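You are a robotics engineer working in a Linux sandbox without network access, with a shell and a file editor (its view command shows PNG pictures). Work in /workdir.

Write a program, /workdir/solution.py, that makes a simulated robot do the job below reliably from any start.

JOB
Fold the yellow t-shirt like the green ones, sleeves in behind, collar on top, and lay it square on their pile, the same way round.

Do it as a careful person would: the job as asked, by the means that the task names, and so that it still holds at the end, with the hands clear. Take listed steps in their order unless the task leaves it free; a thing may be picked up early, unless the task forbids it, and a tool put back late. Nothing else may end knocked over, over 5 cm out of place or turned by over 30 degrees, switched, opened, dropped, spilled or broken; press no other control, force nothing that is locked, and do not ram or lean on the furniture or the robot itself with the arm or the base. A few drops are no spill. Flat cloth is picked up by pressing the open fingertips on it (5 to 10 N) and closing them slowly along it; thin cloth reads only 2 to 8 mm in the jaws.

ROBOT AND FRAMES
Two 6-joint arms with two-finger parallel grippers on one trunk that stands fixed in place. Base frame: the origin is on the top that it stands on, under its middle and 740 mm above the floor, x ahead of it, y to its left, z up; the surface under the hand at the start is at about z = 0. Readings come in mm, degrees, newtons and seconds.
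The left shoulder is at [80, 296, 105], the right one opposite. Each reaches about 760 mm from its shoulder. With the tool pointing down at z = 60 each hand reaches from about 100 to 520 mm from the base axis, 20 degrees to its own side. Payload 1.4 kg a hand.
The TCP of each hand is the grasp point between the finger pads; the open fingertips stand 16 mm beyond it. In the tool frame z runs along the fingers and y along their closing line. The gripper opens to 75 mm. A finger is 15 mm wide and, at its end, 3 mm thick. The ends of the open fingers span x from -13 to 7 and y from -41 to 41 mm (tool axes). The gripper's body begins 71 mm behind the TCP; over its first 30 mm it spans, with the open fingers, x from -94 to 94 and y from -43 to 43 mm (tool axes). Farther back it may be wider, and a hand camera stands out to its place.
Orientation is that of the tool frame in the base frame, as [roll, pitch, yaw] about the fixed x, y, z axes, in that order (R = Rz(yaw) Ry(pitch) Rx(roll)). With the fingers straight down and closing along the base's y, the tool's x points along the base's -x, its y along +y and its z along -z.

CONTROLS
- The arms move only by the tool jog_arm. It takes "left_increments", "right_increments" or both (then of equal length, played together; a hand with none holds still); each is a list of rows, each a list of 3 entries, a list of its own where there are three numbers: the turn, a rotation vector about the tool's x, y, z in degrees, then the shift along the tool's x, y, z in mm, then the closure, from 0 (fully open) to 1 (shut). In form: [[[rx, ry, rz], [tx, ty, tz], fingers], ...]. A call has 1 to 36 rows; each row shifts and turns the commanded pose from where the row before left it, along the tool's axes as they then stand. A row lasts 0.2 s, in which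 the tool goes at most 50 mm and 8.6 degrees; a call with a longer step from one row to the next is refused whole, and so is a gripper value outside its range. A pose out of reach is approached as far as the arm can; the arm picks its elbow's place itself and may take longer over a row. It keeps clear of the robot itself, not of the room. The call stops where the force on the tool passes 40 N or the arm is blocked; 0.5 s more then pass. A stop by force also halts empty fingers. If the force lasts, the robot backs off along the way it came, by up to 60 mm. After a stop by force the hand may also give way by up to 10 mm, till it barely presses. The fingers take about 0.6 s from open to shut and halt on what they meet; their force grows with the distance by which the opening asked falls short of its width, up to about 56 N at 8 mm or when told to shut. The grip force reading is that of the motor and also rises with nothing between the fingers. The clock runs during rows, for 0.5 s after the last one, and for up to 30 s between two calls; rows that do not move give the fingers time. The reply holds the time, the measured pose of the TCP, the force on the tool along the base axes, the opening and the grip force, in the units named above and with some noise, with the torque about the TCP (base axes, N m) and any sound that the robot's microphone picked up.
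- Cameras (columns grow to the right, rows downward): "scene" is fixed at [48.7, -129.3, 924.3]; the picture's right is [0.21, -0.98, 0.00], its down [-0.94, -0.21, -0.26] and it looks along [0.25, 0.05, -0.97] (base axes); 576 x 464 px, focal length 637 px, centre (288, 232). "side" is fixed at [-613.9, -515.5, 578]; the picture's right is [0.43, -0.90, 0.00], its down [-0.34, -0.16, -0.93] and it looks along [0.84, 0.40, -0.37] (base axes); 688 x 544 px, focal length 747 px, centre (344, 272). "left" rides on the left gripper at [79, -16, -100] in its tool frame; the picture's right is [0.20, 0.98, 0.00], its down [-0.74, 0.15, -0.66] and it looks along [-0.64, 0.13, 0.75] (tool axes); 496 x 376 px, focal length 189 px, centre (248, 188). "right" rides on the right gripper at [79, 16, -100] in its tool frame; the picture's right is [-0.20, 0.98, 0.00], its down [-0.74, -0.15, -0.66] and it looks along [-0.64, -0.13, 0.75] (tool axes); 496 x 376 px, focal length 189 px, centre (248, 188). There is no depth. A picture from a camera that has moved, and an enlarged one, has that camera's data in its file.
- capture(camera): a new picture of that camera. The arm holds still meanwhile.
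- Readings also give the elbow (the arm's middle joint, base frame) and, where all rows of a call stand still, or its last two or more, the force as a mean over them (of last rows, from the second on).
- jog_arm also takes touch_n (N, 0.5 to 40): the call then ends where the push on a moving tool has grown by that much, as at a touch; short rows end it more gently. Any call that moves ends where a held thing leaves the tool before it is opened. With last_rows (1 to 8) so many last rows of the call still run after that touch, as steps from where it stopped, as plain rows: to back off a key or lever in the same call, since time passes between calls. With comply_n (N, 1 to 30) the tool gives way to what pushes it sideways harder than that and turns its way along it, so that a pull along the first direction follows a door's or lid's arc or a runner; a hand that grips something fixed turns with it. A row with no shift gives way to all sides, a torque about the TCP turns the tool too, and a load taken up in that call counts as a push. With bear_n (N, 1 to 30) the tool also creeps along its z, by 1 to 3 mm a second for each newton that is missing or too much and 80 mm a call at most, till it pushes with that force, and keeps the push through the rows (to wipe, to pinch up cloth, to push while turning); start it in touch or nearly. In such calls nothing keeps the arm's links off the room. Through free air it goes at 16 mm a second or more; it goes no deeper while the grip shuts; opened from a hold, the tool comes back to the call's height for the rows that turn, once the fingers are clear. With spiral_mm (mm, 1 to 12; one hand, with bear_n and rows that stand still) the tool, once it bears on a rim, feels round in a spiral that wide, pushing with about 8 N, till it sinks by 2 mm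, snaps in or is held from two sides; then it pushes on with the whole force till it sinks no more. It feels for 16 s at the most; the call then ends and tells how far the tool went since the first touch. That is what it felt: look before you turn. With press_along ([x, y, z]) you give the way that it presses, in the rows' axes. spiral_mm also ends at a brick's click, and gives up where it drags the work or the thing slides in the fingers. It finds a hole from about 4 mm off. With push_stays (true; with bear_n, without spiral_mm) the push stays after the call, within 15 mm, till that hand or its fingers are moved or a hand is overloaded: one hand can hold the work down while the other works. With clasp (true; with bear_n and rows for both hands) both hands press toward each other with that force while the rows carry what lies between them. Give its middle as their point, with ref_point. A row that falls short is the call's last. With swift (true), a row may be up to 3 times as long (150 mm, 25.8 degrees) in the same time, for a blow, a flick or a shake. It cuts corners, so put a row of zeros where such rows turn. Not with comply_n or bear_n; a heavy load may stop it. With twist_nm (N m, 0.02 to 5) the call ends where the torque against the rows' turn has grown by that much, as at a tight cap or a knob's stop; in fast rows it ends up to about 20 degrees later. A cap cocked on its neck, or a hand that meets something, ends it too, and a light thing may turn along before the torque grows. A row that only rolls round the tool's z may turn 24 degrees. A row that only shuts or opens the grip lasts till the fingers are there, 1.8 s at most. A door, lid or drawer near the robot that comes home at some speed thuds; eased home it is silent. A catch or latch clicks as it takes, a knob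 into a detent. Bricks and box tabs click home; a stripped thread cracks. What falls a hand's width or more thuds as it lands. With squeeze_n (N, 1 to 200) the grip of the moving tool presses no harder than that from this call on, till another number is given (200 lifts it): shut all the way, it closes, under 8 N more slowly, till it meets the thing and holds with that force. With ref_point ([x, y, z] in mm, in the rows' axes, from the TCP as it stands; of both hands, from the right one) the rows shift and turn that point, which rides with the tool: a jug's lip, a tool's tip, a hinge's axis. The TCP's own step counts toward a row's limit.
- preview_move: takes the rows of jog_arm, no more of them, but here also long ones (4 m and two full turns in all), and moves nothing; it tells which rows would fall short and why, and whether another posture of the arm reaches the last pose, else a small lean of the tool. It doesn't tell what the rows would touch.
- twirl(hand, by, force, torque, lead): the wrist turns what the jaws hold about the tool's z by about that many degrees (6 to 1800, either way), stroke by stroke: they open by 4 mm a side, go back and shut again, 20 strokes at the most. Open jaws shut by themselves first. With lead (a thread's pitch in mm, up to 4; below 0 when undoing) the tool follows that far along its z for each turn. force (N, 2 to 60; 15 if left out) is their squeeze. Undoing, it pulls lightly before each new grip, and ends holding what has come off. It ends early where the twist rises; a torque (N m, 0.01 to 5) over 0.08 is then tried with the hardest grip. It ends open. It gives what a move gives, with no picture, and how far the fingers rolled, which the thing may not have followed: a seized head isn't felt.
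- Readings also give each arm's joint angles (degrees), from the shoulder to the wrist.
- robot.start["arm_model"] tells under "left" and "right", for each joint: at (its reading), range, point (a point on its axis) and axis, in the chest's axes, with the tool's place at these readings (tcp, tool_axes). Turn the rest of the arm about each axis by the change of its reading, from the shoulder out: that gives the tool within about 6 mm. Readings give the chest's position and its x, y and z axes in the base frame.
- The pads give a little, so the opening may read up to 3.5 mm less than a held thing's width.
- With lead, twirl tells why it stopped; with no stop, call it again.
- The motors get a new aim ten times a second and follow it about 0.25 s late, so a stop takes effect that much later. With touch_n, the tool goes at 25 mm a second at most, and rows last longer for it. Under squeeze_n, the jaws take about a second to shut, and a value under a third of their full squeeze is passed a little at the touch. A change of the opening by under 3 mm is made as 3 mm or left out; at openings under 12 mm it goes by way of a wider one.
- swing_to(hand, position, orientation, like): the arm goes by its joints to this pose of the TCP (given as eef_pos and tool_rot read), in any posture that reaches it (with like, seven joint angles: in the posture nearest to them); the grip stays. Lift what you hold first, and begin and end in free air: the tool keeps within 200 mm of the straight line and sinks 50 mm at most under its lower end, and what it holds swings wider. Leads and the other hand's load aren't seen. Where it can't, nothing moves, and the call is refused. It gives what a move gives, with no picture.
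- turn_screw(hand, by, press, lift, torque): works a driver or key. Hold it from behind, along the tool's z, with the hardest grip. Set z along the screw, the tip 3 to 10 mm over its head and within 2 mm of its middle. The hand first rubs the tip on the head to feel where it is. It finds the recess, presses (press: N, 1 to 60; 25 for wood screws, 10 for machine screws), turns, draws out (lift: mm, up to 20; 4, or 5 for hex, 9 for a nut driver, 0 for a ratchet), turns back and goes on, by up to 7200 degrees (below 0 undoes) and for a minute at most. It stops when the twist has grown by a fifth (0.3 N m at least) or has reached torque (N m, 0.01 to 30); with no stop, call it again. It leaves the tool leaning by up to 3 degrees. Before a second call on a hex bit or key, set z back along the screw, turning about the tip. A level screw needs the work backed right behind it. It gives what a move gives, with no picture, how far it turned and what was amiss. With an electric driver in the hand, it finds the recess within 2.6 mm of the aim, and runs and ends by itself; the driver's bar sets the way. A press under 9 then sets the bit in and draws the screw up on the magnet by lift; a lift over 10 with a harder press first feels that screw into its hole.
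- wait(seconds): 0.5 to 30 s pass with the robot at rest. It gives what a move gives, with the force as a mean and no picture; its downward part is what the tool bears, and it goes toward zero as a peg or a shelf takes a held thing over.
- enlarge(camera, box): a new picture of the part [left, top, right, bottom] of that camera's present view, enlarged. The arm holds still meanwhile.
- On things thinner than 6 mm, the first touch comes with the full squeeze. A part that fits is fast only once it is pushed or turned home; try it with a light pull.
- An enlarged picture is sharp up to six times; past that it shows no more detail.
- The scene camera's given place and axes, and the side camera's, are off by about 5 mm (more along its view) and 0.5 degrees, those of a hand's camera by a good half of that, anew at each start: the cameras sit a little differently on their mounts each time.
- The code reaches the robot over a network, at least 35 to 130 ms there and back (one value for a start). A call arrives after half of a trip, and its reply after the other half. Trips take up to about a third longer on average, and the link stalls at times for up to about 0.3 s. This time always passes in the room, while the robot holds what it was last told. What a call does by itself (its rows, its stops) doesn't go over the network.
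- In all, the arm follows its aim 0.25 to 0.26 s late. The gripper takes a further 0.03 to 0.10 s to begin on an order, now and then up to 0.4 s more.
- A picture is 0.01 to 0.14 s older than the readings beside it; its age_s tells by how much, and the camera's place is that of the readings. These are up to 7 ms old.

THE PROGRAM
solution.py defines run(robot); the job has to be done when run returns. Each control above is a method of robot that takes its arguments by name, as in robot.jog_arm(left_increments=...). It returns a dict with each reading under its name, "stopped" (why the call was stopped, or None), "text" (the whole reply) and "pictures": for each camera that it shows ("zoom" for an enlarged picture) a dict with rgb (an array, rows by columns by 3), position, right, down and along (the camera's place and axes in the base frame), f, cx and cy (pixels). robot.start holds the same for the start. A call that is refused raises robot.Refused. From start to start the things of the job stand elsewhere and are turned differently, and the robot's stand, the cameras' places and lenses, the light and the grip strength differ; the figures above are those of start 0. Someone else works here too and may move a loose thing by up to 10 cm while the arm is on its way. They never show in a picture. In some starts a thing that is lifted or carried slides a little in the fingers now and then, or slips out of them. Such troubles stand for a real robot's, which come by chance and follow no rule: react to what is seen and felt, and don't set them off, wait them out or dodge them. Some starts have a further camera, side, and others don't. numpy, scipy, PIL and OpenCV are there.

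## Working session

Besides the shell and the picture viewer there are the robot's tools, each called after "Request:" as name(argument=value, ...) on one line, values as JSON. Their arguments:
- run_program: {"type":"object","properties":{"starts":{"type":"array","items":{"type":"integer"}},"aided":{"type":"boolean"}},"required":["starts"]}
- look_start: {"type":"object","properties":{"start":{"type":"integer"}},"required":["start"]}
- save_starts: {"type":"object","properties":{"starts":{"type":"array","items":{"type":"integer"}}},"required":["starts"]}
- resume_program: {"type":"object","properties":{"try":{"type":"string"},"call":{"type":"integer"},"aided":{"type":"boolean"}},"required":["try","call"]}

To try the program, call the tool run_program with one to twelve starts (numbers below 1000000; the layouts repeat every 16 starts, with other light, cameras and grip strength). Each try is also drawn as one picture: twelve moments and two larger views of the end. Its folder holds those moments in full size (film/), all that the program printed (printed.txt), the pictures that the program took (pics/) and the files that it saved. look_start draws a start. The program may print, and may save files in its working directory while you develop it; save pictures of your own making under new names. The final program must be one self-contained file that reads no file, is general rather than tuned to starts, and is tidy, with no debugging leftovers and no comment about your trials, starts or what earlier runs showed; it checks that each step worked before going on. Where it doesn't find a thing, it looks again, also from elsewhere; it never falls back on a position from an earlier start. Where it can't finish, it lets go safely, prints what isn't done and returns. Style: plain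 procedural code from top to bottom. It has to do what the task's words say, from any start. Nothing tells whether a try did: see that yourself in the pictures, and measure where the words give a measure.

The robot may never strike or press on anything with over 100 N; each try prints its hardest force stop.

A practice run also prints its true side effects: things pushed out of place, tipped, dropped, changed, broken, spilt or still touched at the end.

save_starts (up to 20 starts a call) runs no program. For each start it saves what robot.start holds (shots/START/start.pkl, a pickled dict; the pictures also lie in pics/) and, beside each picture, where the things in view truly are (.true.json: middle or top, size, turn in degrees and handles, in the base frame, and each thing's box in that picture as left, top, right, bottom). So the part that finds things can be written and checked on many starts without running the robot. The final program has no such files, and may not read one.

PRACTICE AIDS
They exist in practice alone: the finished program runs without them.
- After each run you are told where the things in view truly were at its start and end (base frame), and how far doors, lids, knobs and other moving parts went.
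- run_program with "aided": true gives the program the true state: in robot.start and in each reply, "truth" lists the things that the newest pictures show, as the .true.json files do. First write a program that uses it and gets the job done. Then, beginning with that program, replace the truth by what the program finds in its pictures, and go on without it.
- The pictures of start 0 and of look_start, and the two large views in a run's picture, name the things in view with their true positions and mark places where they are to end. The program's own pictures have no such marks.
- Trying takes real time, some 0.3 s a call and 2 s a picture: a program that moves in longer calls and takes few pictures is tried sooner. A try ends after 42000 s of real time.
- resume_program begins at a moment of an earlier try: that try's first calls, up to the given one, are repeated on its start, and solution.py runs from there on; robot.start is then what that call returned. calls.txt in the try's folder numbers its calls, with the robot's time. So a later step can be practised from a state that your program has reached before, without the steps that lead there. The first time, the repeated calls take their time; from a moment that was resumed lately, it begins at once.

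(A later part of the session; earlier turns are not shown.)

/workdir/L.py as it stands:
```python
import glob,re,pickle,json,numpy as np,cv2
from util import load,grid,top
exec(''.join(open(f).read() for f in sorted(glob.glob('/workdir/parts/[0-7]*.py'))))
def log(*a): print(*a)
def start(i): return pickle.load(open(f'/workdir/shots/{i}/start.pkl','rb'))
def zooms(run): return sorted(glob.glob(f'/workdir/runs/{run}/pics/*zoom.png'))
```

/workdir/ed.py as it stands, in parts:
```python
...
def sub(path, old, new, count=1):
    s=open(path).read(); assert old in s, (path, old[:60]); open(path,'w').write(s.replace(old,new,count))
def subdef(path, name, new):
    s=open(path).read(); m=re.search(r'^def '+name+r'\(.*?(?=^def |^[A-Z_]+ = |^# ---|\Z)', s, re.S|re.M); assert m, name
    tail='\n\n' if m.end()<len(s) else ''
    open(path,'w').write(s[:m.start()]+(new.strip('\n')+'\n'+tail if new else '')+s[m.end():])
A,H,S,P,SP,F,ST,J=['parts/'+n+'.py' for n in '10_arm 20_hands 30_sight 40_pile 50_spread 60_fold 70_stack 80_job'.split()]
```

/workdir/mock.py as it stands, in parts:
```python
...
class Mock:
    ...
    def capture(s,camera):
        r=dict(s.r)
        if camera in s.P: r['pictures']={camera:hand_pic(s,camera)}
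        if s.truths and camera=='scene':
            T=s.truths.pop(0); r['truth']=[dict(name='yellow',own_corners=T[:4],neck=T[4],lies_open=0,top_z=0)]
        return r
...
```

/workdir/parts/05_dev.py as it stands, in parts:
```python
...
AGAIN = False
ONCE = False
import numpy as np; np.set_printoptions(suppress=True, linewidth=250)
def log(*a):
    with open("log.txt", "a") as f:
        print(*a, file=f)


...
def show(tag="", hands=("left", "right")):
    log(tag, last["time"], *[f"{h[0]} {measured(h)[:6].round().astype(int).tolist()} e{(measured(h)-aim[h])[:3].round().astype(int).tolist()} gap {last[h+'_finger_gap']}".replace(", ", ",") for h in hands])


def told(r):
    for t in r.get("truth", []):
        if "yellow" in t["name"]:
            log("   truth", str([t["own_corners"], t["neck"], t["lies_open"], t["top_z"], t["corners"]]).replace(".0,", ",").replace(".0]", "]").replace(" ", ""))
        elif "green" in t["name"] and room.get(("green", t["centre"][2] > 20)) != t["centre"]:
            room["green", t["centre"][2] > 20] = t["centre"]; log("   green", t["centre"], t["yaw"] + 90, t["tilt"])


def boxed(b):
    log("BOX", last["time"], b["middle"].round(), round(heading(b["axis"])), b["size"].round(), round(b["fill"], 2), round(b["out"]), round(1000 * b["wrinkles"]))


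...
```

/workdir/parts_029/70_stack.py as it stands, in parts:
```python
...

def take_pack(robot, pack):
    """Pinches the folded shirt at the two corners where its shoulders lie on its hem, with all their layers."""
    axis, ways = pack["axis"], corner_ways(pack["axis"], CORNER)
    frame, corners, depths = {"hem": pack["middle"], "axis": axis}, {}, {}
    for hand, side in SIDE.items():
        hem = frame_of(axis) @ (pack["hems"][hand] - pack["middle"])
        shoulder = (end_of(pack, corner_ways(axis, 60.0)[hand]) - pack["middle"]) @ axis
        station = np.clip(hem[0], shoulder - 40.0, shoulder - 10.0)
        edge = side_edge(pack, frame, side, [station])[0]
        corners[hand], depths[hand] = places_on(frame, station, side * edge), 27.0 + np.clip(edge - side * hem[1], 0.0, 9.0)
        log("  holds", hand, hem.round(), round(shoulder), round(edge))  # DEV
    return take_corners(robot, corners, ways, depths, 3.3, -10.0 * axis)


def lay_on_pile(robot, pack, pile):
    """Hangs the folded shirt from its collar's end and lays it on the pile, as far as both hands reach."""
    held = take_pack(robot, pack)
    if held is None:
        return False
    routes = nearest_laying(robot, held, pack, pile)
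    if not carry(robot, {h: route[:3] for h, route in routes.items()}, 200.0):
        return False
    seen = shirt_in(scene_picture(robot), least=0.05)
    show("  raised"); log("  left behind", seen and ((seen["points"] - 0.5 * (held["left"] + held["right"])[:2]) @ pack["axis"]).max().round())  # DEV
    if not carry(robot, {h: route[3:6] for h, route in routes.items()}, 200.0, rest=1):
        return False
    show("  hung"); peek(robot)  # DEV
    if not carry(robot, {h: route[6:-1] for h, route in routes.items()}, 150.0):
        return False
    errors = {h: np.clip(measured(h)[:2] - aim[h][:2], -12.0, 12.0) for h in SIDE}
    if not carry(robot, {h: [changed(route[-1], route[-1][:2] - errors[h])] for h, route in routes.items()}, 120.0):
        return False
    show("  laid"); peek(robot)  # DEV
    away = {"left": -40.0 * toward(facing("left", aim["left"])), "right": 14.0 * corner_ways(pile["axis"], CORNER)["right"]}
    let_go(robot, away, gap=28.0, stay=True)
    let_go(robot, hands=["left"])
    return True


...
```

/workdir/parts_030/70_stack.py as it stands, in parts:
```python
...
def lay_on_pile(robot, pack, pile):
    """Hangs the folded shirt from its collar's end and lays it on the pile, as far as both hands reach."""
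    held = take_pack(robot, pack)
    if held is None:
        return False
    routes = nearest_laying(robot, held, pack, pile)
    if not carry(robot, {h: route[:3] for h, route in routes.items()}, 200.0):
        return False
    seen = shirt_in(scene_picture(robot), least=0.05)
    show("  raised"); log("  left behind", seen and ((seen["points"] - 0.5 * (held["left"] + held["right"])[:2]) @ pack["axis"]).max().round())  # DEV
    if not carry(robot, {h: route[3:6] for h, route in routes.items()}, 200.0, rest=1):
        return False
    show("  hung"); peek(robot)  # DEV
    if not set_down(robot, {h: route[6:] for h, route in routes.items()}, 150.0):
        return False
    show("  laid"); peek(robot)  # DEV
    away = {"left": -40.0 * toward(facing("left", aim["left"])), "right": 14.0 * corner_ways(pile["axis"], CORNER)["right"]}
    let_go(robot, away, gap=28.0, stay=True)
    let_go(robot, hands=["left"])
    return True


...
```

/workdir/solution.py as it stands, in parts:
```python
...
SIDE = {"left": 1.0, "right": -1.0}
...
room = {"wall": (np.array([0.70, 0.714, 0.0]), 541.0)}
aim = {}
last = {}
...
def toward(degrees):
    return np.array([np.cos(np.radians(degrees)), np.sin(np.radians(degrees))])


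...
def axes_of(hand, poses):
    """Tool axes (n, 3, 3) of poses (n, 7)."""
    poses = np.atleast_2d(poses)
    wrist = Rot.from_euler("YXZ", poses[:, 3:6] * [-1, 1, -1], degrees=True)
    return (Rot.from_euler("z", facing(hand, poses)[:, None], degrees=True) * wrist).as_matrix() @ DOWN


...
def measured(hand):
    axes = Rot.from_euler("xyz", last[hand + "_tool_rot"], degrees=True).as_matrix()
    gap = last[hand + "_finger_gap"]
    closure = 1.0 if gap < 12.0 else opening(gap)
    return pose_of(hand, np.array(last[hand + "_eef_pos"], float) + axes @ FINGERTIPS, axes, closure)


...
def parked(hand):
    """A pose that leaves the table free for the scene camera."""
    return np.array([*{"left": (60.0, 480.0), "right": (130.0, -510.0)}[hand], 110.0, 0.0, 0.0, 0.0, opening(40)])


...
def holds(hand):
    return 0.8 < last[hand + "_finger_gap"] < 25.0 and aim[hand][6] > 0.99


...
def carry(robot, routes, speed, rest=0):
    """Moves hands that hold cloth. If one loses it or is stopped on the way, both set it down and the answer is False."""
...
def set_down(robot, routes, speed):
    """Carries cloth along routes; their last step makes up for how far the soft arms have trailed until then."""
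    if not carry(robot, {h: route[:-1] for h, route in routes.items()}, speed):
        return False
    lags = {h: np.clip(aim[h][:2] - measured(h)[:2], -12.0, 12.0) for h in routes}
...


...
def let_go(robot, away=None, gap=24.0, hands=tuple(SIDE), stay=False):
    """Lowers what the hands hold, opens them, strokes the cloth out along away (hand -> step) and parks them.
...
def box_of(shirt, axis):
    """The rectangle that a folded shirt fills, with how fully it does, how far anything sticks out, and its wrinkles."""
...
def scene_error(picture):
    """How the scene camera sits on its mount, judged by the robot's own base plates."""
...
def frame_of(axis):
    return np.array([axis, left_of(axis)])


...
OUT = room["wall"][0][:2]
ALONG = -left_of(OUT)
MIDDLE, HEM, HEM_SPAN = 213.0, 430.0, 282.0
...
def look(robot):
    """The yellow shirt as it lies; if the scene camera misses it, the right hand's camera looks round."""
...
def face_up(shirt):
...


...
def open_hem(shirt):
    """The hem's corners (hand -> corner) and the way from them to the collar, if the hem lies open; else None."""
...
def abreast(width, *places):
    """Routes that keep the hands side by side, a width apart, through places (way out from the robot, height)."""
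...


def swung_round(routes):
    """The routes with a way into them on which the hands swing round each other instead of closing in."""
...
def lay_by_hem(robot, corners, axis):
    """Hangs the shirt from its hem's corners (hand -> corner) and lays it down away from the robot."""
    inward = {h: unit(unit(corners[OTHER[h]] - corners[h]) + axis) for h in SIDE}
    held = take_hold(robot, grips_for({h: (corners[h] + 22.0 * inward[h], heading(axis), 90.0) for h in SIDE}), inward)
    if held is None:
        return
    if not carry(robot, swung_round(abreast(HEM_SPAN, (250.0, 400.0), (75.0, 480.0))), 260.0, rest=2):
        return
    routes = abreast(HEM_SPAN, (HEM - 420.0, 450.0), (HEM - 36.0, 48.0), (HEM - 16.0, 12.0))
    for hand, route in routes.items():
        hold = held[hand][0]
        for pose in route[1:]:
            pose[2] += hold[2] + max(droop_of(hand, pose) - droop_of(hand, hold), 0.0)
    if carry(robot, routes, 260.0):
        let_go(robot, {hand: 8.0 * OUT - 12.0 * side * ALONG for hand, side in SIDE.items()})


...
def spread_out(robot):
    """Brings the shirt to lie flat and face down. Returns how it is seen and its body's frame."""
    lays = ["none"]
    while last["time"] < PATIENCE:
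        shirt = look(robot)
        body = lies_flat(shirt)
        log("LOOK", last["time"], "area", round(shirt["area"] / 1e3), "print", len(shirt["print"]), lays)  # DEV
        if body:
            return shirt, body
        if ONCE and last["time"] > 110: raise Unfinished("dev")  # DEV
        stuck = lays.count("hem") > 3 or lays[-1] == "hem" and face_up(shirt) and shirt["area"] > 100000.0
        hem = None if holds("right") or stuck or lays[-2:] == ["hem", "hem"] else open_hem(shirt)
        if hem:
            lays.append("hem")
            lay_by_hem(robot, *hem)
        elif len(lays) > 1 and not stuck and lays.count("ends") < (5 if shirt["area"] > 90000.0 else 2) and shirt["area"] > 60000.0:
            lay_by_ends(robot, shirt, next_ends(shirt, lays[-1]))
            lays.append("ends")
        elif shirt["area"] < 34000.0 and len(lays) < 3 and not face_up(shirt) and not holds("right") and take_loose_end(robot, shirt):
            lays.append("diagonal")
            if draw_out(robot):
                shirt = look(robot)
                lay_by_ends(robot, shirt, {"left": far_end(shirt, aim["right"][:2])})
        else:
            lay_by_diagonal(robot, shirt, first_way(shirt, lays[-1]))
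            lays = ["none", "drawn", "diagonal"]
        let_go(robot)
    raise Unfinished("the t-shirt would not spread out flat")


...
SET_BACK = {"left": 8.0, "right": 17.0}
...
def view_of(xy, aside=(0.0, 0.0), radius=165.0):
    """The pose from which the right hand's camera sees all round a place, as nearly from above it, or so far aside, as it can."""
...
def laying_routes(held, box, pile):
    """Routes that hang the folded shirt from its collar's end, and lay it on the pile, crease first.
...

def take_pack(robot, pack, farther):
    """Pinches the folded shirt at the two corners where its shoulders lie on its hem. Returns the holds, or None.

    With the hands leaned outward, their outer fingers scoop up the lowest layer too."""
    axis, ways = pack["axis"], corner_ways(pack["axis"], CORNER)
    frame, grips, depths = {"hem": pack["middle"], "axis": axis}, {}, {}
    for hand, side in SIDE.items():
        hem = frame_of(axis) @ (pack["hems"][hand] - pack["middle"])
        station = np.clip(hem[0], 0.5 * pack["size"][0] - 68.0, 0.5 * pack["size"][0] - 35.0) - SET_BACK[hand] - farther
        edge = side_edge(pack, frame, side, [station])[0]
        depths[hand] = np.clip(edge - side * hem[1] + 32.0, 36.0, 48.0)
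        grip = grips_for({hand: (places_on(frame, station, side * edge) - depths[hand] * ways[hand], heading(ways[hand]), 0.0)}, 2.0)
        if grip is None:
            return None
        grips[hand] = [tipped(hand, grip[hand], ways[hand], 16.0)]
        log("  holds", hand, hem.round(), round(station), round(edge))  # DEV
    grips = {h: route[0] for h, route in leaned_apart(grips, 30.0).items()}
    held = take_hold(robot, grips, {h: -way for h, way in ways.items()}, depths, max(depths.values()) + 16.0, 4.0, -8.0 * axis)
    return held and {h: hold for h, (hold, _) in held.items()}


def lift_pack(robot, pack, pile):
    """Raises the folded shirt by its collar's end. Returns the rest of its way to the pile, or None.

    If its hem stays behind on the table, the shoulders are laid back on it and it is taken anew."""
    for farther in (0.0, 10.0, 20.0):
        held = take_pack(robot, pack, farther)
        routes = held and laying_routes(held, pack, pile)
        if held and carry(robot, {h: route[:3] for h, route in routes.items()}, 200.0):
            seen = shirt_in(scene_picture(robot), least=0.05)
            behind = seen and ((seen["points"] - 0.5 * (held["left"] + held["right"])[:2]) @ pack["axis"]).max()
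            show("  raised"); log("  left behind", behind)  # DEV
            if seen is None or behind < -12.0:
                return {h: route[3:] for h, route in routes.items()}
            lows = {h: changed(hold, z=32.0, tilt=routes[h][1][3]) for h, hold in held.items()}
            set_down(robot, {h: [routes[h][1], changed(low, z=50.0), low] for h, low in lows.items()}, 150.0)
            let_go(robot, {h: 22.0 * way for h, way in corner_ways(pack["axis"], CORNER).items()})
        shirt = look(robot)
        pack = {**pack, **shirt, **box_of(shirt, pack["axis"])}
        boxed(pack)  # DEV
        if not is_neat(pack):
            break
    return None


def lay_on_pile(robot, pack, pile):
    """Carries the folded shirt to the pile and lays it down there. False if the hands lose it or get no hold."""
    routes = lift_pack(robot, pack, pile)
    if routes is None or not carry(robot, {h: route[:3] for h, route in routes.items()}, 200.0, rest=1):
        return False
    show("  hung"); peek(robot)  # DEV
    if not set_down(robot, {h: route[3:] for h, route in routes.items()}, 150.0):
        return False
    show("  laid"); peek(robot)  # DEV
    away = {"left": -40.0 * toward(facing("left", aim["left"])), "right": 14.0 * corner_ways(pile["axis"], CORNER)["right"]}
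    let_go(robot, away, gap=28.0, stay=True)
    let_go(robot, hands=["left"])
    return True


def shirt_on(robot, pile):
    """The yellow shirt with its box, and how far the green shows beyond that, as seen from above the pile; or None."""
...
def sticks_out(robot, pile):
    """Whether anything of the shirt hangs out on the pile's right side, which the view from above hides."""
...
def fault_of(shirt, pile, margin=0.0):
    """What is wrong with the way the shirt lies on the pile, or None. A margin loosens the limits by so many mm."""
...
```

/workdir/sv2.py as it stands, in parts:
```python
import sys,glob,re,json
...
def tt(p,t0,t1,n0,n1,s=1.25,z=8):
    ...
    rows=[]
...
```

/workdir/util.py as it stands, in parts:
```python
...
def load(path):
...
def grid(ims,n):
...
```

View /workdir/v/a.png

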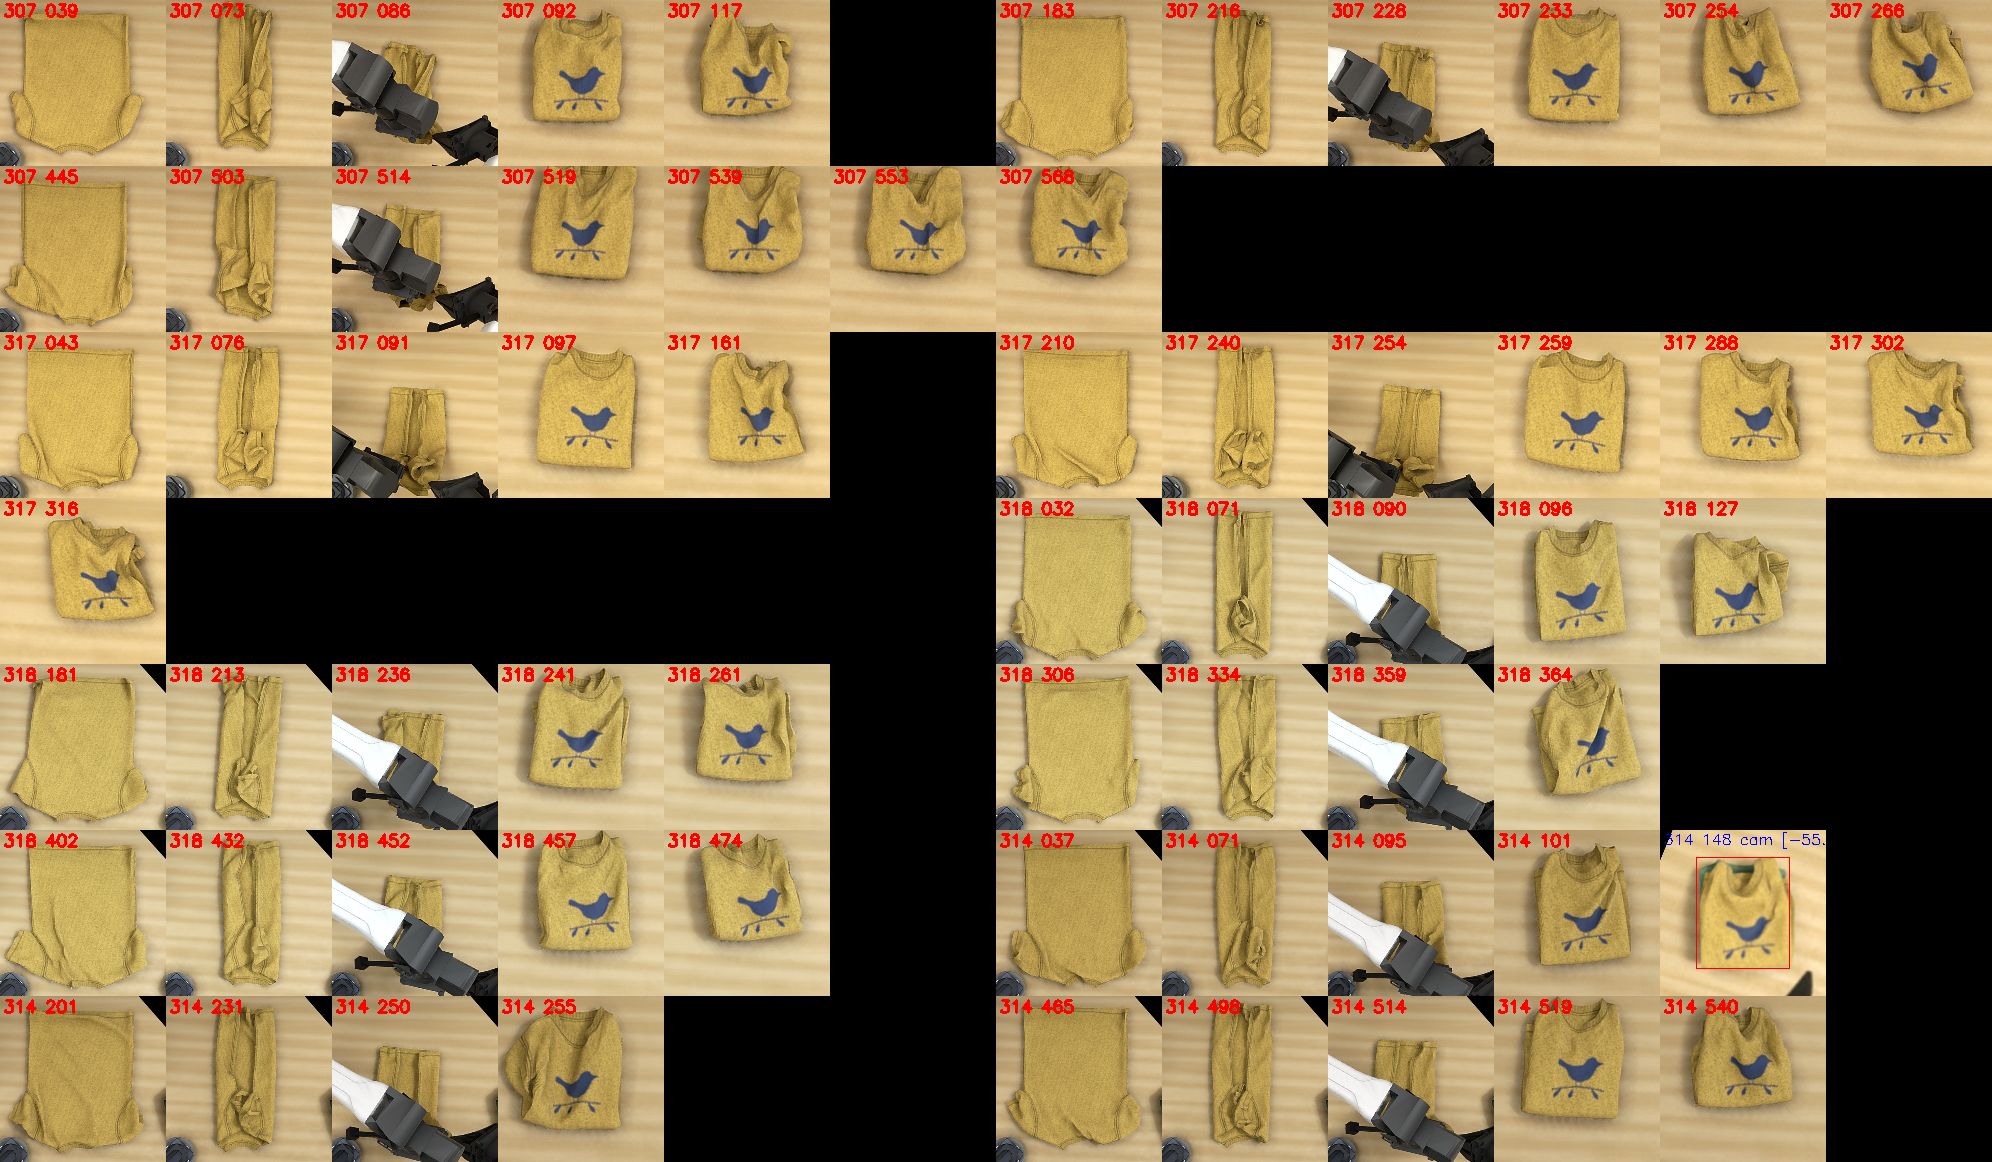

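```bash
cd /workdir && python - <<'E'
from pk import *
d='runs/052_start307'
T=[float(l.split()[1]) for l in open(d+'/calls.txt') if 'capture' in l or 'enlarge' in l]
P=list(zip(T,[f for f in sorted(glob.glob(d+'/pics/*.png')) if '/000_' not in f]))
ims=[]
L=open(d+'/log.txt').read().split('\n')
for i,l in enumerate(L):
    if l.startswith('  raised'):
        t=float(l.split()[1]); print(l[:20], L[i-1][:140])
        r=[f for a,f in P if a<t and f.endswith('right.png')][-1]
        s=[f for a,f in P if a<t-1 and f.endswith('scene.png')][-1]
        ims.append(tt(load(s),50,380,70,400,1.0)[:330,:330])
        ims.append(cv2.resize(cv2.imread(r)[:300,100:400],(330,330)))
        f=min((abs(a-t),f) for a,f in P if f.endswith('scene.png'))[1]
        ims.append(tt(load(f),0,450,0,450,450/330)[:330,:330])
cv2.imwrite('v/a.png',grid(ims,6))
E
```

```text
  raised 158.2 l [24    truth [[[288,1,183],[300,68,2],[357,-51,35],[281,-10,127]],[301,16,184],0.13,216,[[194,-20,42],[342,-94,126],[361,-13,55],[259,70,30]]]
  raised 390.4 l [25    truth [[[297,-5,182],[318,-17,159],[334,-65,153],[307,-62,98]],[305,7,180],0.11,216,[[222,-15,49],[363,-115,67],[386,-102,53],[237,36,168
  raised 410.2 l [25    truth [[[425,-3,16],[349,-16,141],[351,-68,154],[326,-61,85]],[325,13,183],0.14,234,[[247,-17,88],[376,-163,78],[425,-3,16],[253,14,128]]
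  raised 942.5 l [25    truth [[[314,51,156],[362,80,2],[358,-61,147],[320,-9,95]],[352,18,171],0.17,213,[[212,-2,49],[366,-99,131],[391,18,158],[288,94,16]]]
  raised 965.9 l [25    truth [[[302,26,151],[314,73,2],[339,-50,163],[317,-22,114]],[337,32,159],0.14,226,[[212,-9,63],[351,-103,157],[387,-28,192],[271,72,46]]
  raised 988.7 l [24    truth [[[283,10,190],[270,48,3],[341,-43,159],[304,-41,132]],[315,20,186],0.11,241,[[217,5,70],[337,-107,141],[381,-25,180],[267,65,79]]]
```

View /workdir/v/a.png

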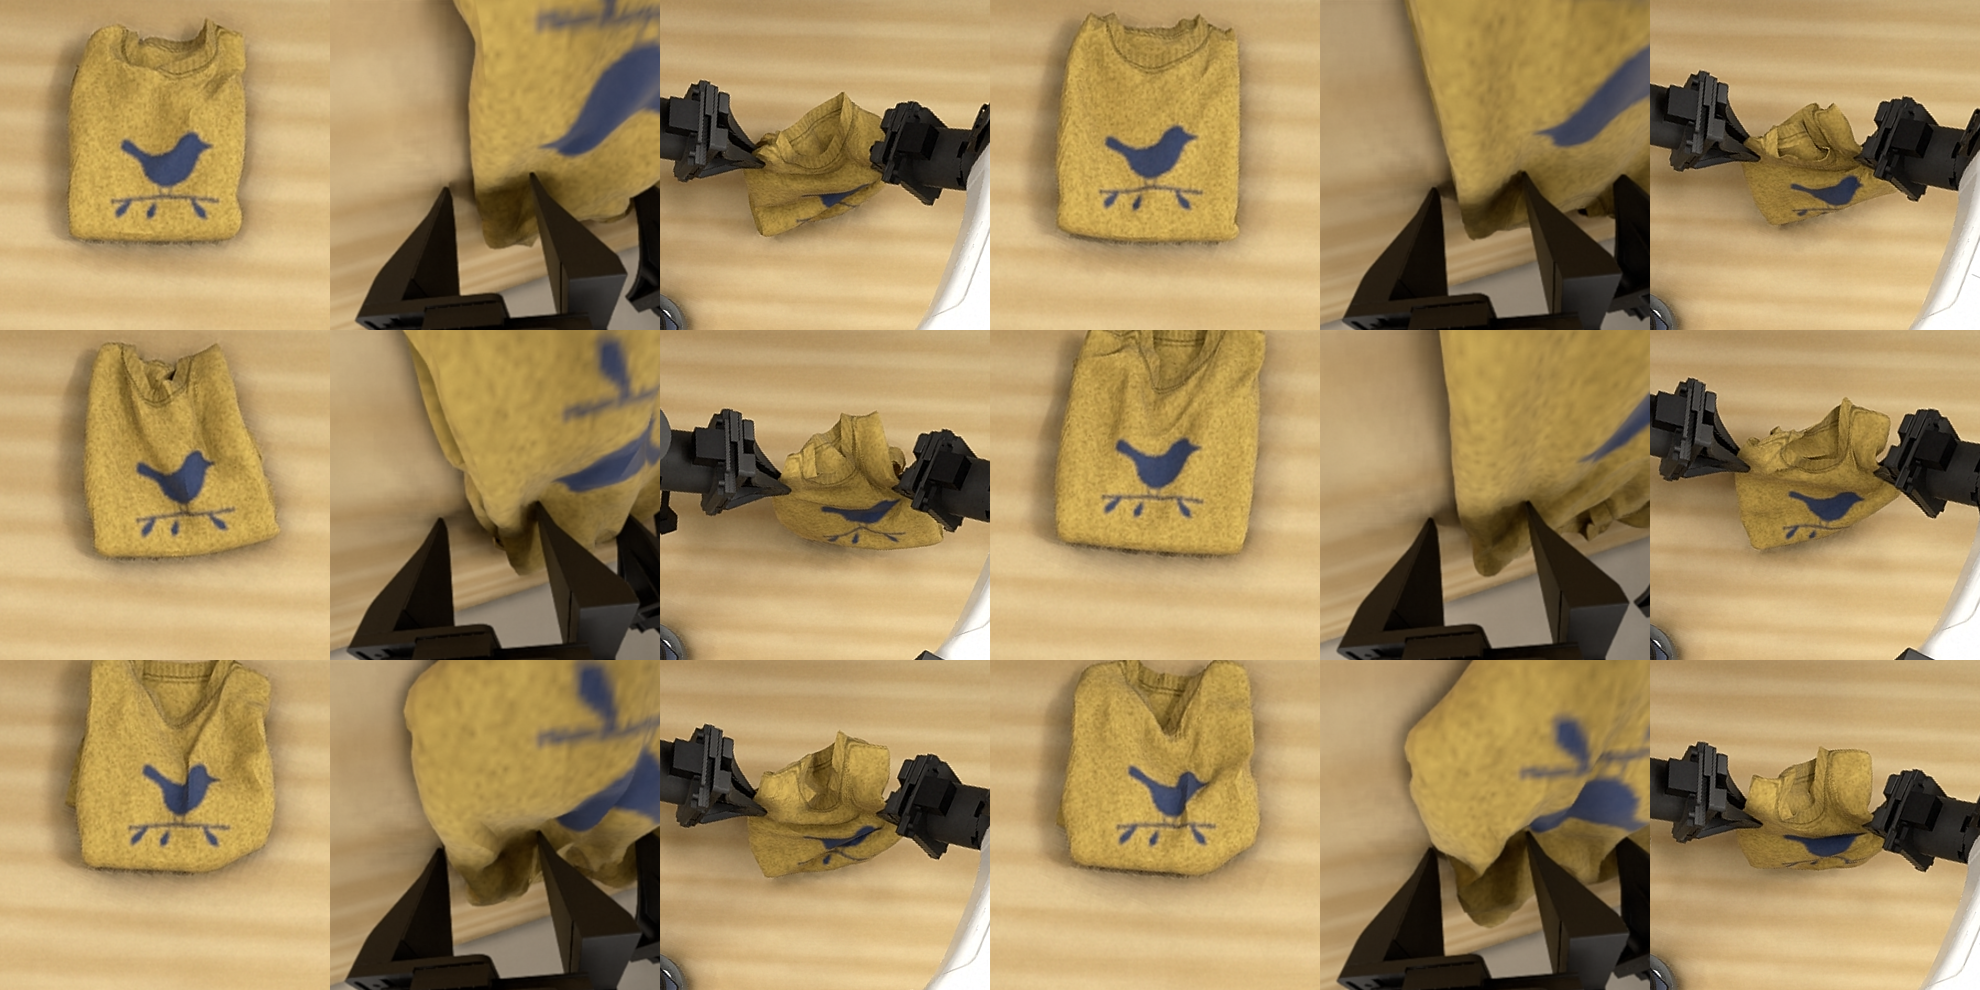

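```bash
cd /workdir && python lk.py 052 12 307:420:810 313:270:745 314:365:800 317:470:900 318:760:995 && head -3 runs/052_start307/calls.txt && sed -n 88,104p runs/052_start307/calls.txt | cut -c1-100
```

```text
1 2.5 s jog_arm
2 2.6 s capture
3 5.2 s jog_arm
88 151.8 s jog_arm
89 152.0 s capture
90 154.2 s jog_arm
91 158.2 s jog_arm
92 158.4 s capture
93 161.4 s jog_arm
94 162.2 s jog_arm
95 163.5 s jog_arm
96 166.7 s jog_arm
97 166.9 s capture
98 170.8 s jog_arm
99 170.9 s capture
100 173.7 s jog_arm
101 173.8 s capture
102 177.1 s jog_arm
103 177.3 s capture
104 180.6 s jog_arm
```

View /workdir/v/a.png

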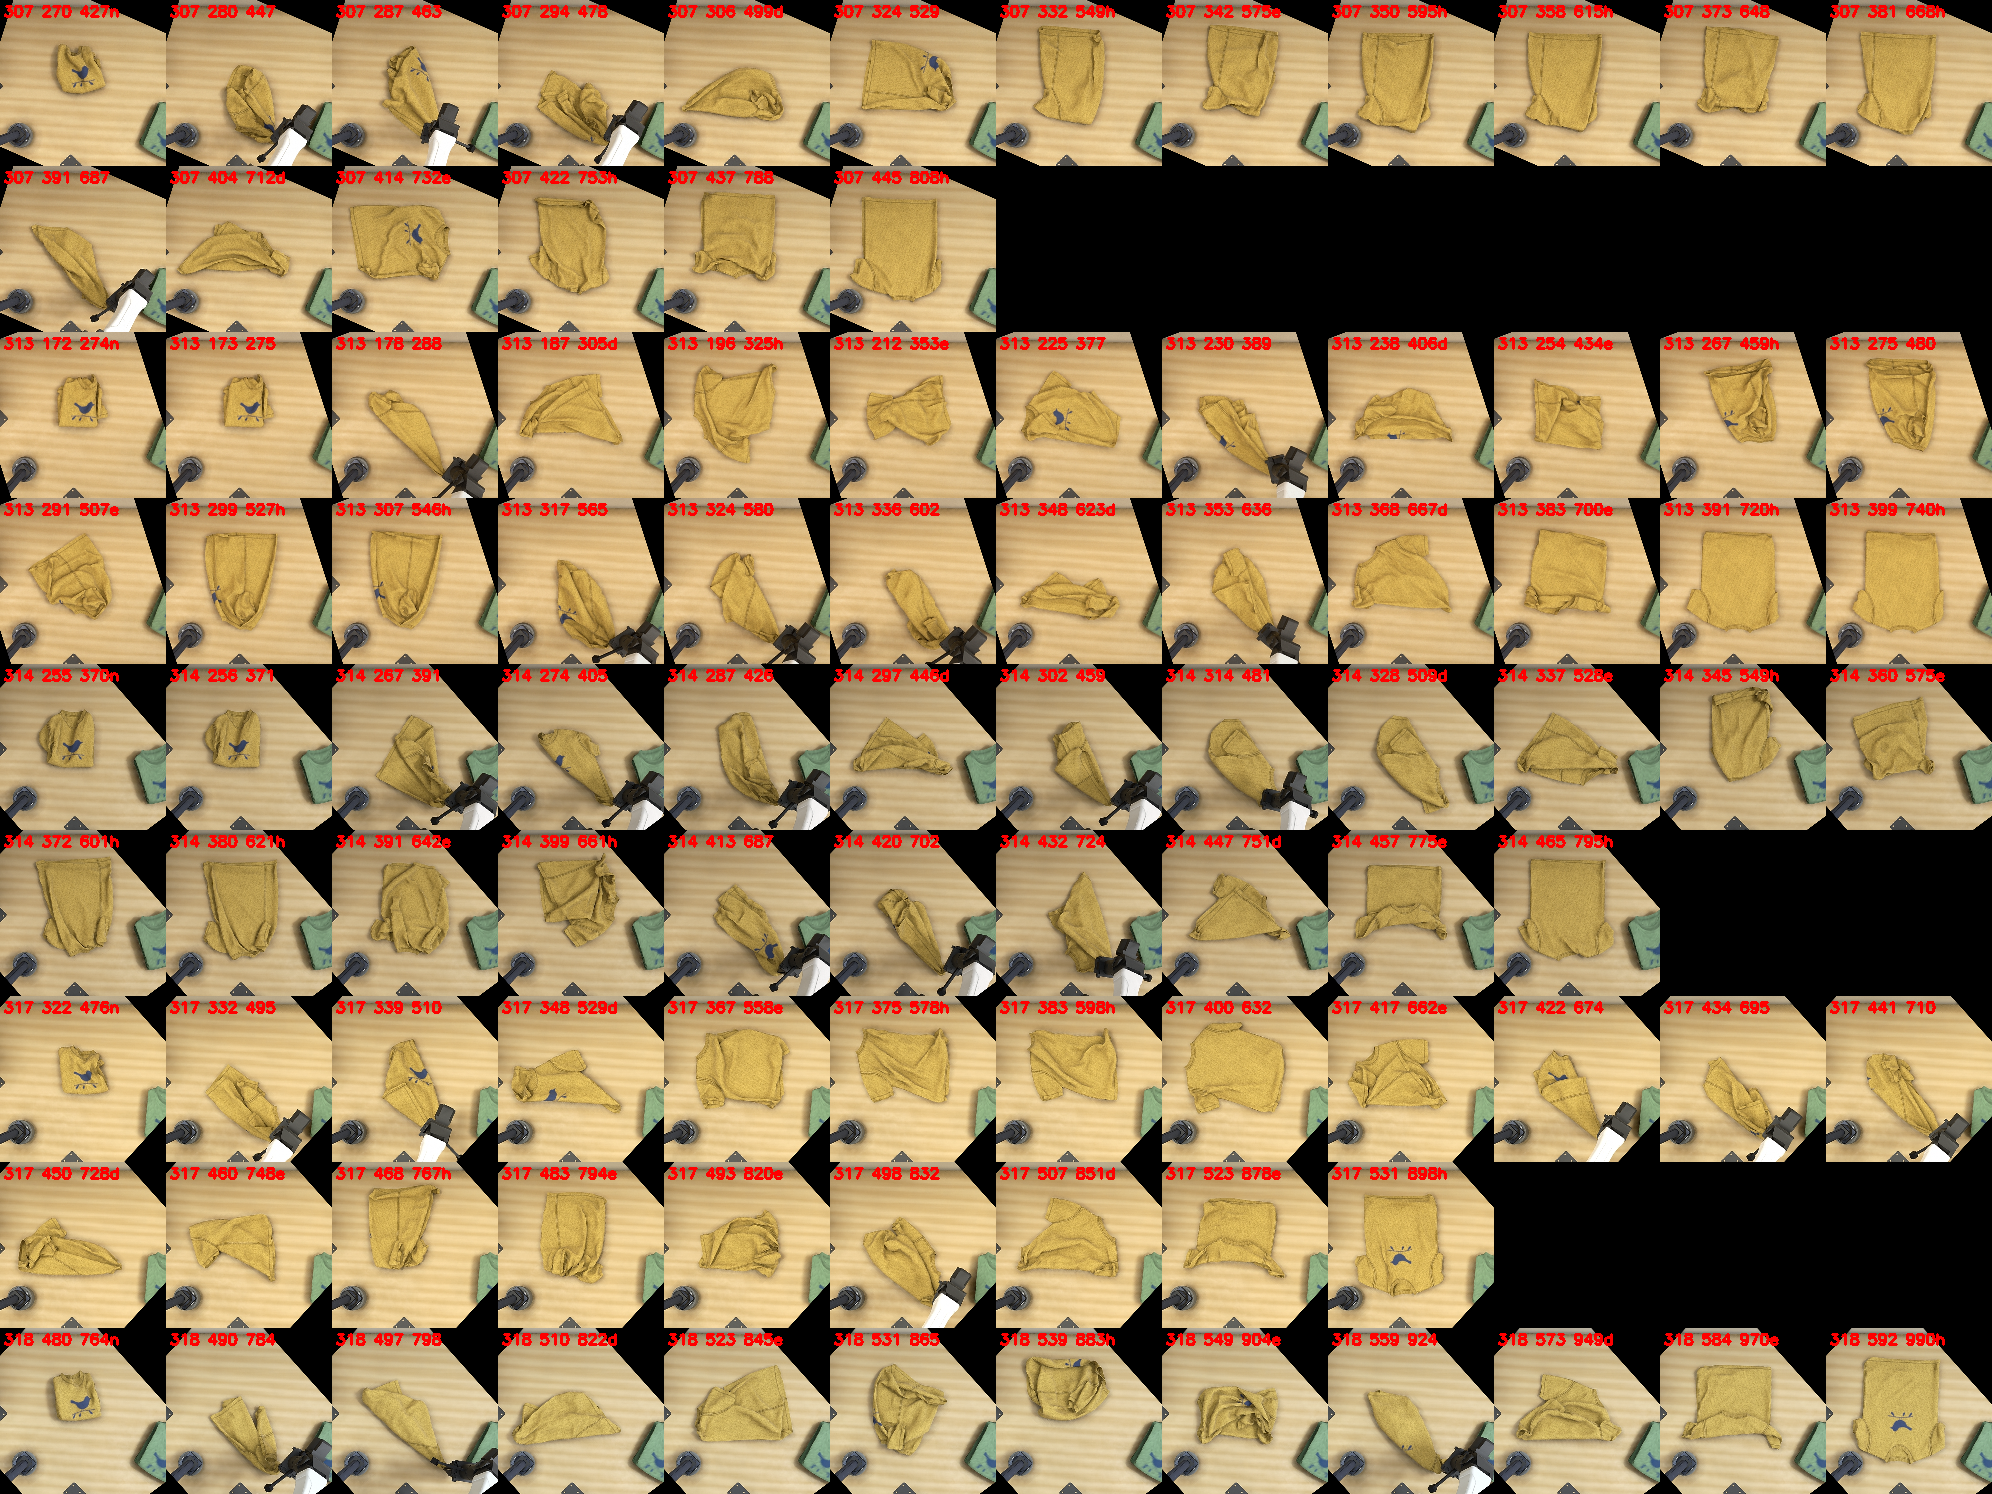

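```bash
cd /workdir && python - <<'E'
from ed import *
sub(SP,'''    """Hangs the shirt from its hem's corners (hand -> corner) and lays it down away from the robot."""''','''    """Hangs the shirt from its hem's corners (hand -> corner) and lays it down away from the robot. False if it fails."""''')
sub(SP,'''    if held is None:
        return
    if not carry(robot, swung_round(abreast(HEM_SPAN, (250.0, 400.0), (75.0, 480.0))), 260.0, rest=2):
        return
''','''    if held is None or not carry(robot, swung_round(abreast(HEM_SPAN, (250.0, 400.0), (75.0, 480.0))), 260.0, rest=2):
        return False
''')
sub(SP,'''    if carry(robot, routes, 260.0):
        let_go(robot, {hand: 8.0 * OUT - 12.0 * side * ALONG for hand, side in SIDE.items()})
''','''    if not carry(robot, routes, 260.0):
        return False
    let_go(robot, {hand: 8.0 * OUT - 12.0 * side * ALONG for hand, side in SIDE.items()})
    return True
''')
sub(SP,'''        stuck = lays.count("hem") > 3 or lays[-1] == "hem" and face_up(shirt) and shirt["area"] > 100000.0
        hem = None if holds("right") or stuck or lays[-2:] == ["hem", "hem"] else open_hem(shirt)
        if hem:
            lays.append("hem")
            lay_by_hem(robot, *hem)
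''','''        stuck = lays.count("hem") > 3 or lays.count("missed") > 2 or lays[-1] == "hem" and (face_up(shirt) or shirt["area"] < 114000.0)
        hem = None if holds("right") or stuck or lays[-2:] == ["hem", "hem"] else open_hem(shirt)
        if hem:
            lays.append("hem" if lay_by_hem(robot, *hem) else "missed")
''')
subdef(ST,'lift_pack','')
sub(ST,'def take_pack(robot, pack, farther):','def take_pack(robot, pack):')
sub(ST,' - SET_BACK[hand] - farther',' - SET_BACK[hand]')
sub(ST,'ways[hand], 16.0)]','ways[hand], V["lean"])]')
sub(ST,'''    routes = lift_pack(robot, pack, pile)
    if routes is None or not carry(robot, {h: route[:3] for h, route in routes.items()}, 200.0, rest=1):
        return False
''','''    held = take_pack(robot, pack)
    if held is None:
        return False
    routes = laying_routes(held, pack, pile)
    if not carry(robot, {h: route[:3] for h, route in routes.items()}, 200.0):
        return False
    told(robot.capture(camera="scene")); show("  raised"); log("  left behind", 0)  # DEV
    if not carry(robot, {h: route[3:6] for h, route in routes.items()}, 200.0, rest=1):
        return False
''')
sub(ST,'if not set_down(robot, {h: route[3:] for h, route in routes.items()}, 150.0):','if not set_down(robot, {h: route[6:] for h, route in routes.items()}, 150.0):')
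sub('parts/05_dev.py','ONCE = False\n','ONCE = False\nV = {"lean": 26.0}\n')
E
cat > mkcases.py <<'E'
import glob,re,json,numpy as np
cases=[]
for d in sorted(glob.glob('runs/05[0-2]_*')):
    L=open(d+'/log.txt').read().split('\n'); C=[l.split() for l in open(d+'/calls.txt')]
    for i,l in enumerate(L):
        if l.startswith('BOX'): box=l
        if l.startswith('PILE'): x=[float(v) for v in l.split('[')[1].split(']')[0].split()]
        if l.startswith('  holds left'):
            hems=[[float(v) for v in L[i+j].split('[')[1].split(']')[0].split()] for j in (0,1)]
            t=float([m for m in L[i:] if m.startswith('  hover')][0].split()[1])
            n=[int(c[0]) for c in C if abs(float(c[1])-t)<0.06 and c[3]=='jog_arm'][0]-1
            mid=[float(v) for v in box.split('[')[1].split(']')[0].split()]; ax=float(box.split(']')[1].split()[0])
            cases.append(dict(name=d[5:],call=n,time=float(C[n-1][1]),hems=hems,mid=mid,ax=ax,pile=x)); break
for c in cases: print(c['name'],c['call'],c['time'],c['hems'],c['pile'][:3])
open('resume_part.py','w').write('''

CASES = %r
_run = run
def run(robot):
    if robot.start["time"] < 1: return _run(robot)
    last.update(robot.start)
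    for hand in SIDE: aim[hand] = parked(hand)
    picture = robot.capture(camera="scene")["pictures"]["scene"]
    room["scene error"] = scene_error(picture)
    try: room["side"] = robot.capture(camera="side")["pictures"]["side"]
    except Exception: room["side"] = None
    picture = robot.capture(camera="right")["pictures"]["right"]; m = measured("right"); axes = axes_of("right", m)[0]
    room["right lens"] = {**picture, "position": (np.asarray(picture["position"], float) - m[:3]) @ axes,
                          **{k: np.asarray(picture[k], float) @ axes for k in ("right", "down", "along")}}
    shirt = look(robot)
    c = min(CASES, key=lambda c: abs(c["time"] - robot.start["time"]) + 0.05 * np.linalg.norm(box_of(shirt, toward(c["ax"]))["middle"] - c["mid"]) if abs(c["time"] - robot.start["time"]) < 3 else 1e3)
    log("CASE", c["name"], V); log("LOOK", last["time"], "area 0 print 0 ['none']")
    box = box_of(shirt, toward(c["ax"])); boxed(box)
    pack = {**shirt, **box, "hems": {h: box["middle"] + np.array(p) @ frame_of(box["axis"]) for h, p in zip(SIDE, c["hems"])}}
    x = np.array(c["pile"]); log("PILE", last["time"], x)
    pile = room["pile"] = {"middle": x[:2], "axis": toward(x[2]), "droop": x[3:], "view": view_of(x[:2])}
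    if not lay_on_pile(robot, pack, pile): let_go(robot)
    shirt = shirt_on(robot, pile)
    fault = fault_of(shirt, pile)
    if shirt and sticks_out(robot, pile): fault = fault or "a part of the t-shirt sticks out"
    log("FAULT", last["time"], fault); print(c["name"], fault)
'''%cases)
E
python mkcases.py; cat > br.sh <<'E'
cat parts/*.py resume_part.py > solution.py
E
sh br.sh; python tp.py 0 5 6n | cut -c1-220
```

```text
050_start224 88 151.3 [[62.0, 84.0], [46.0, -83.0]] [459.5, -401.2, 28.8]
050_start227 79 141.0 [[55.0, 81.0], [52.0, -63.0]] [454.6, -424.7, 19.4]
050_start229 84 148.2 [[60.0, 83.0], [40.0, -84.0]] [478.2, -322.5, 16.5]
050_start230 106 176.1 [[46.0, 78.0], [52.0, -88.0]] [493.5, -273.8, 78.9]
050_start231 103 173.4 [[55.0, 92.0], [54.0, -78.0]] [403.5, -354.7, 58.4]
050_start232 90 151.2 [[54.0, 83.0], [50.0, -81.0]] [485.8, -338.5, 36.4]
050_start238 89 146.9 [[40.0, 76.0], [38.0, -81.0]] [454.0, -373.3, 15.6]
050_start239 84 146.7 [[60.0, 93.0], [62.0, -77.0]] [475.7, -363.5, 49.3]
051_start240 75 133.1 [[59.0, 88.0], [59.0, -82.0]] [460.8, -397.2, 26.9]
051_start262 96 155.6 [[36.0, 90.0], [54.0, -80.0]] [492.9, -280.1, 79.7]
051_start294 107 169.8 [[49.0, 83.0], [59.0, -81.0]] [490.0, -273.9, 76.8]
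052_start304 85 146.8 [[46.0, 87.0], [35.0, -80.0]] [462.1, -399.6, 27.7]
052_start305 197 346.0 [[46.0, 82.0], [45.0, -78.0]] [385.7, -349.1, 60.4]
052_start306 85 141.8 [[51.0, 84.0], [45.0, -84.0]] [510.9, -373.5, 29.4]
052_start307 83 144.6 [[65.0, 78.0], [34.0, -77.0]] [454.0, -423.9, 18.5]
052_start310 210 351.9 [[44.0, 90.0], [53.0, -81.0]] [498.9, -285.8, 78.7]
052_start311 92 150.3 [[64.0, 86.0], [63.0, -82.0]] [407.5, -351.9, 58.0]
052_start313 419 832.6 [[51.0, 85.0], [43.0, -82.0]] [532.0, -365.7, 18.2]
052_start314 103 161.0 [[69.0, 86.0], [53.0, -90.0]] [469.7, -330.2, 60.1]
052_start315 102 164.9 [[65.0, 83.0], [57.0, -80.0]] [478.1, -336.0, 53.8]
052_start316 87 146.7 [[57.0, 87.0], [63.0, -83.0]] [495.8, -338.5, 46.9]
052_start317 117 190.5 [[46.0, 85.0], [45.0, -77.0]] [471.8, -366.8, 38.7]
052_start318 83 146.4 [[72.0, 79.0], [55.0, -84.0]] [451.6, -372.0, 16.1]
{'left': [320.0, 96.0, 4.0, 17.0, -5.0, -74.0, 1.0], 'right': [394.0, 24.0, 4.0, 13.0, 19.0, -9.0, 1.0]} [71.87972931] [15.68578512]
0 [ 449. -400.] 746 [[10, 23, 36, 59, 11, 11, 11, 8, 6], [26, 4, 3, 2, 3, 1, 2, 7, 10]] path [np.float64(5.9), np.float64(1.0)] arms 47.0 40 [734, 733, 728, 729, 732]
5 [ 474. -321.] 714 [[10, 23, 36, 57, 60, 61, 49, 18, 9], [26, 4, 3, 3, 2, 2, 1, 5, 15]] path [np.float64(9.2), np.float64(1.0)] arms 47.0 37 [643, 644, 662, 684, 697]
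6n [ 479. -278.] 750 [[10, 23, 36, 34, 3, 4, 28, 24, 6], [26, 4, 3, 1, 4, 5, 3, 6, 12]] path [np.float64(3.4), np.float64(0.3)] arms 46.0 42 [757, 754, 696, 649, 627]
```

Request:
resume_program(try="052_start307", call=83, aided=true)

```text
start 307: the program ran to its end; ended at 194 s after 39 calls; force stops 1, the hardest at 40 N; side effects: none; picture: runs/053_start307/film.png
truly, at the start (base frame, mm): yellow stamped t-shirt middle [228.0, -173.0, 30.0], its own corners (two of the hem, then the upper outer ends) [[195.0, -189.0, 2.0], [161.0, -141.0, 2.0], [174.0, -181.0, 23.0], [252.0, -148.0, 2.0]], the middle of its top edge [207.0, -104.0, 2.0], 21% lying open; folded green t-shirt middle [450.0, -426.0, 31.0], turned -71.0 degrees; folded green t-shirt middle [453.0, -417.0, 10.0], turned -73.0 degrees
truly, at the end (base frame, mm): yellow stamped t-shirt middle [418.0, -414.0, 63.0], its own corners (two of the hem, then the upper outer ends) [[490.0, -351.0, 43.0], [343.0, -352.0, 25.0], [448.0, -475.0, 57.0], [438.0, -399.0, 54.0]], the middle of its top edge [517.0, -379.0, 43.0], 24% lying open; folded green t-shirt middle [448.0, -416.0, 31.0], turned -67.0 degrees; folded green t-shirt middle [453.0, -415.0, 10.0], turned -73.0 degrees
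052_start307 the t-shirt is not folded neatly
```

```bash
cd /workdir; d=$(ls -d runs/* | tail -1); echo $d; cut -c1-200 $d/log.txt
```

```text
runs/053_start307
   truth [[[387,99,22],[427,15,2],[376,-15,32],[342,63,11]],[415,95,6],0.24,54,[[211,24,17],[321,-92,13],[467,41,25],[362,145,4]]]
   green [450.0, -426.0, 31.0] 19.0 0
   green [453.0, -417.0, 10.0] 17.0 0
CASE 052_start307 {'lean': 26.0}
LOOK 144.6 area 0 print 0 ['none']
BOX 144.6 [342.  36.] 43 [209. 171.] 0.98 10 32
PILE 144.6 [ 454.  -423.9   18.5   -0.4   -0.4   20. ]
  holds left [65. 78.] 57 83
  holds right [ 34. -77.] 20 88
  hover 149.9 l [321,137,21,21,-9,-68] e[-10,8,-1] gap 60.0 r [406,-13,34,9,26,-5] e[-2,-8,9] gap 59.7
  edge left 6.5 [336. 130.  13.]
  edge right 9.5 [411.  -8.  16.]
STOP stopped in row 6 (left hand): the force on the tool passed its limit at 40 N (the readings are from after the stop); the commanded pose is now the measured one [] [([338.0, 129.0, 5.0], [-1.2, 1.
  pinch 156.8 l [352,101,5,26,-10,-69] e[1,0,14] gap 4.6 r [395,11,6,12,27,-4] e[13,-2,17] gap 2.9
  hover 159.3 r [393,-9,24,9,28,-4] e[-6,1,0] gap 64.7
  edge right 2.5 [394.  -8.  18.]
  edge right 8.5 [387.  -5.  18.]
  edge right 16.5 [382.   1.  18.]
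  pinch 167.8 r [368,19,12,12,28,-4] e[13,0,24] gap 7.0
   truth [[[280,2,194],[291,71,1],[321,-69,117],[274,2,129]],[291,-4,193],0.13,229,[[191,-32,52],[332,-87,123],[350,-48,44],[270,75,13]]]
  raised 171.6 l [231,13,197,72,11,-7] e[-4,-1,-5] gap 4.6 r [306,-57,137,23,51,-65] e[4,2,-11] gap 6.7
  left behind 0
  hung 175.2 l [316,-395,235,85,1,-1] e[0,0,12] gap 4.6 r [343,-484,167,26,51,-72] e[-4,6,-3] gap 6.4
   truth [[[359,-395,202],[355,-357,20],[332,-506,147],[345,-431,157]],[353,-421,203],0.12,256,[[325,-528,155],[393,-480,219],[357,-344,27],[265,-392,72]]]
   truth [[[359,-395,203],[355,-357,19],[332,-506,147],[345,-431,156]],[354,-421,204],0.12,256,[[331,-531,143],[393,-480,219],[358,-344,26],[260,-394,74]]]
  laid 179.3 l [476,-352,96,87,-1,-76] e[-8,-4,8] gap 4.6 r [465,-458,76,5,18,-55] e[-3,5,6] gap 6.1
   truth [[[496,-362,43],[350,-355,26],[441,-481,71],[444,-409,54]],[523,-398,61],0.22,109,[[387,-528,56],[539,-465,92],[514,-331,93],[326,-378,76]]]
   truth [[[496,-362,43],[350,-355,26],[440,-481,71],[444,-409,54]],[523,-398,62],0.22,109,[[387,-528,56],[539,-465,92],[514,-331,94],[326,-378,76]]]
   truth [[[490,-351,43],[343,-352,25],[448,-475,57],[438,-399,54]],[517,-379,43],0.24,98,[[386,-524,51],[554,-458,46],[507,-317,58],[319,-376,75]]]
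   green [448.0, -416.0, 31.0] 23.0 0
BOX 189.2 [ 443. -403.] 18 [207. 181.] 0.95 9 54
FINAL [-1. 25.] -1 [207. 181.] [215. 192.] green 0 [28. 36.]
   truth [[[490,-351,43],[343,-352,25],[448,-475,57],[438,-399,54]],[517,-379,43],0.24,98,[[386,-524,51],[554,-458,46],[507,-317,58],[319,-376,75]]]
   green [453.0, -415.0, 10.0] 17.0 0
SIDEVIEW 4 63 [-182, -26, -3, 4, 0, 1, 3, 3, 2, 0, -7, -7, -5, 0, 1, 2, 2, -22, -127]
FAULT 193.8 the t-shirt is not folded neatly
```

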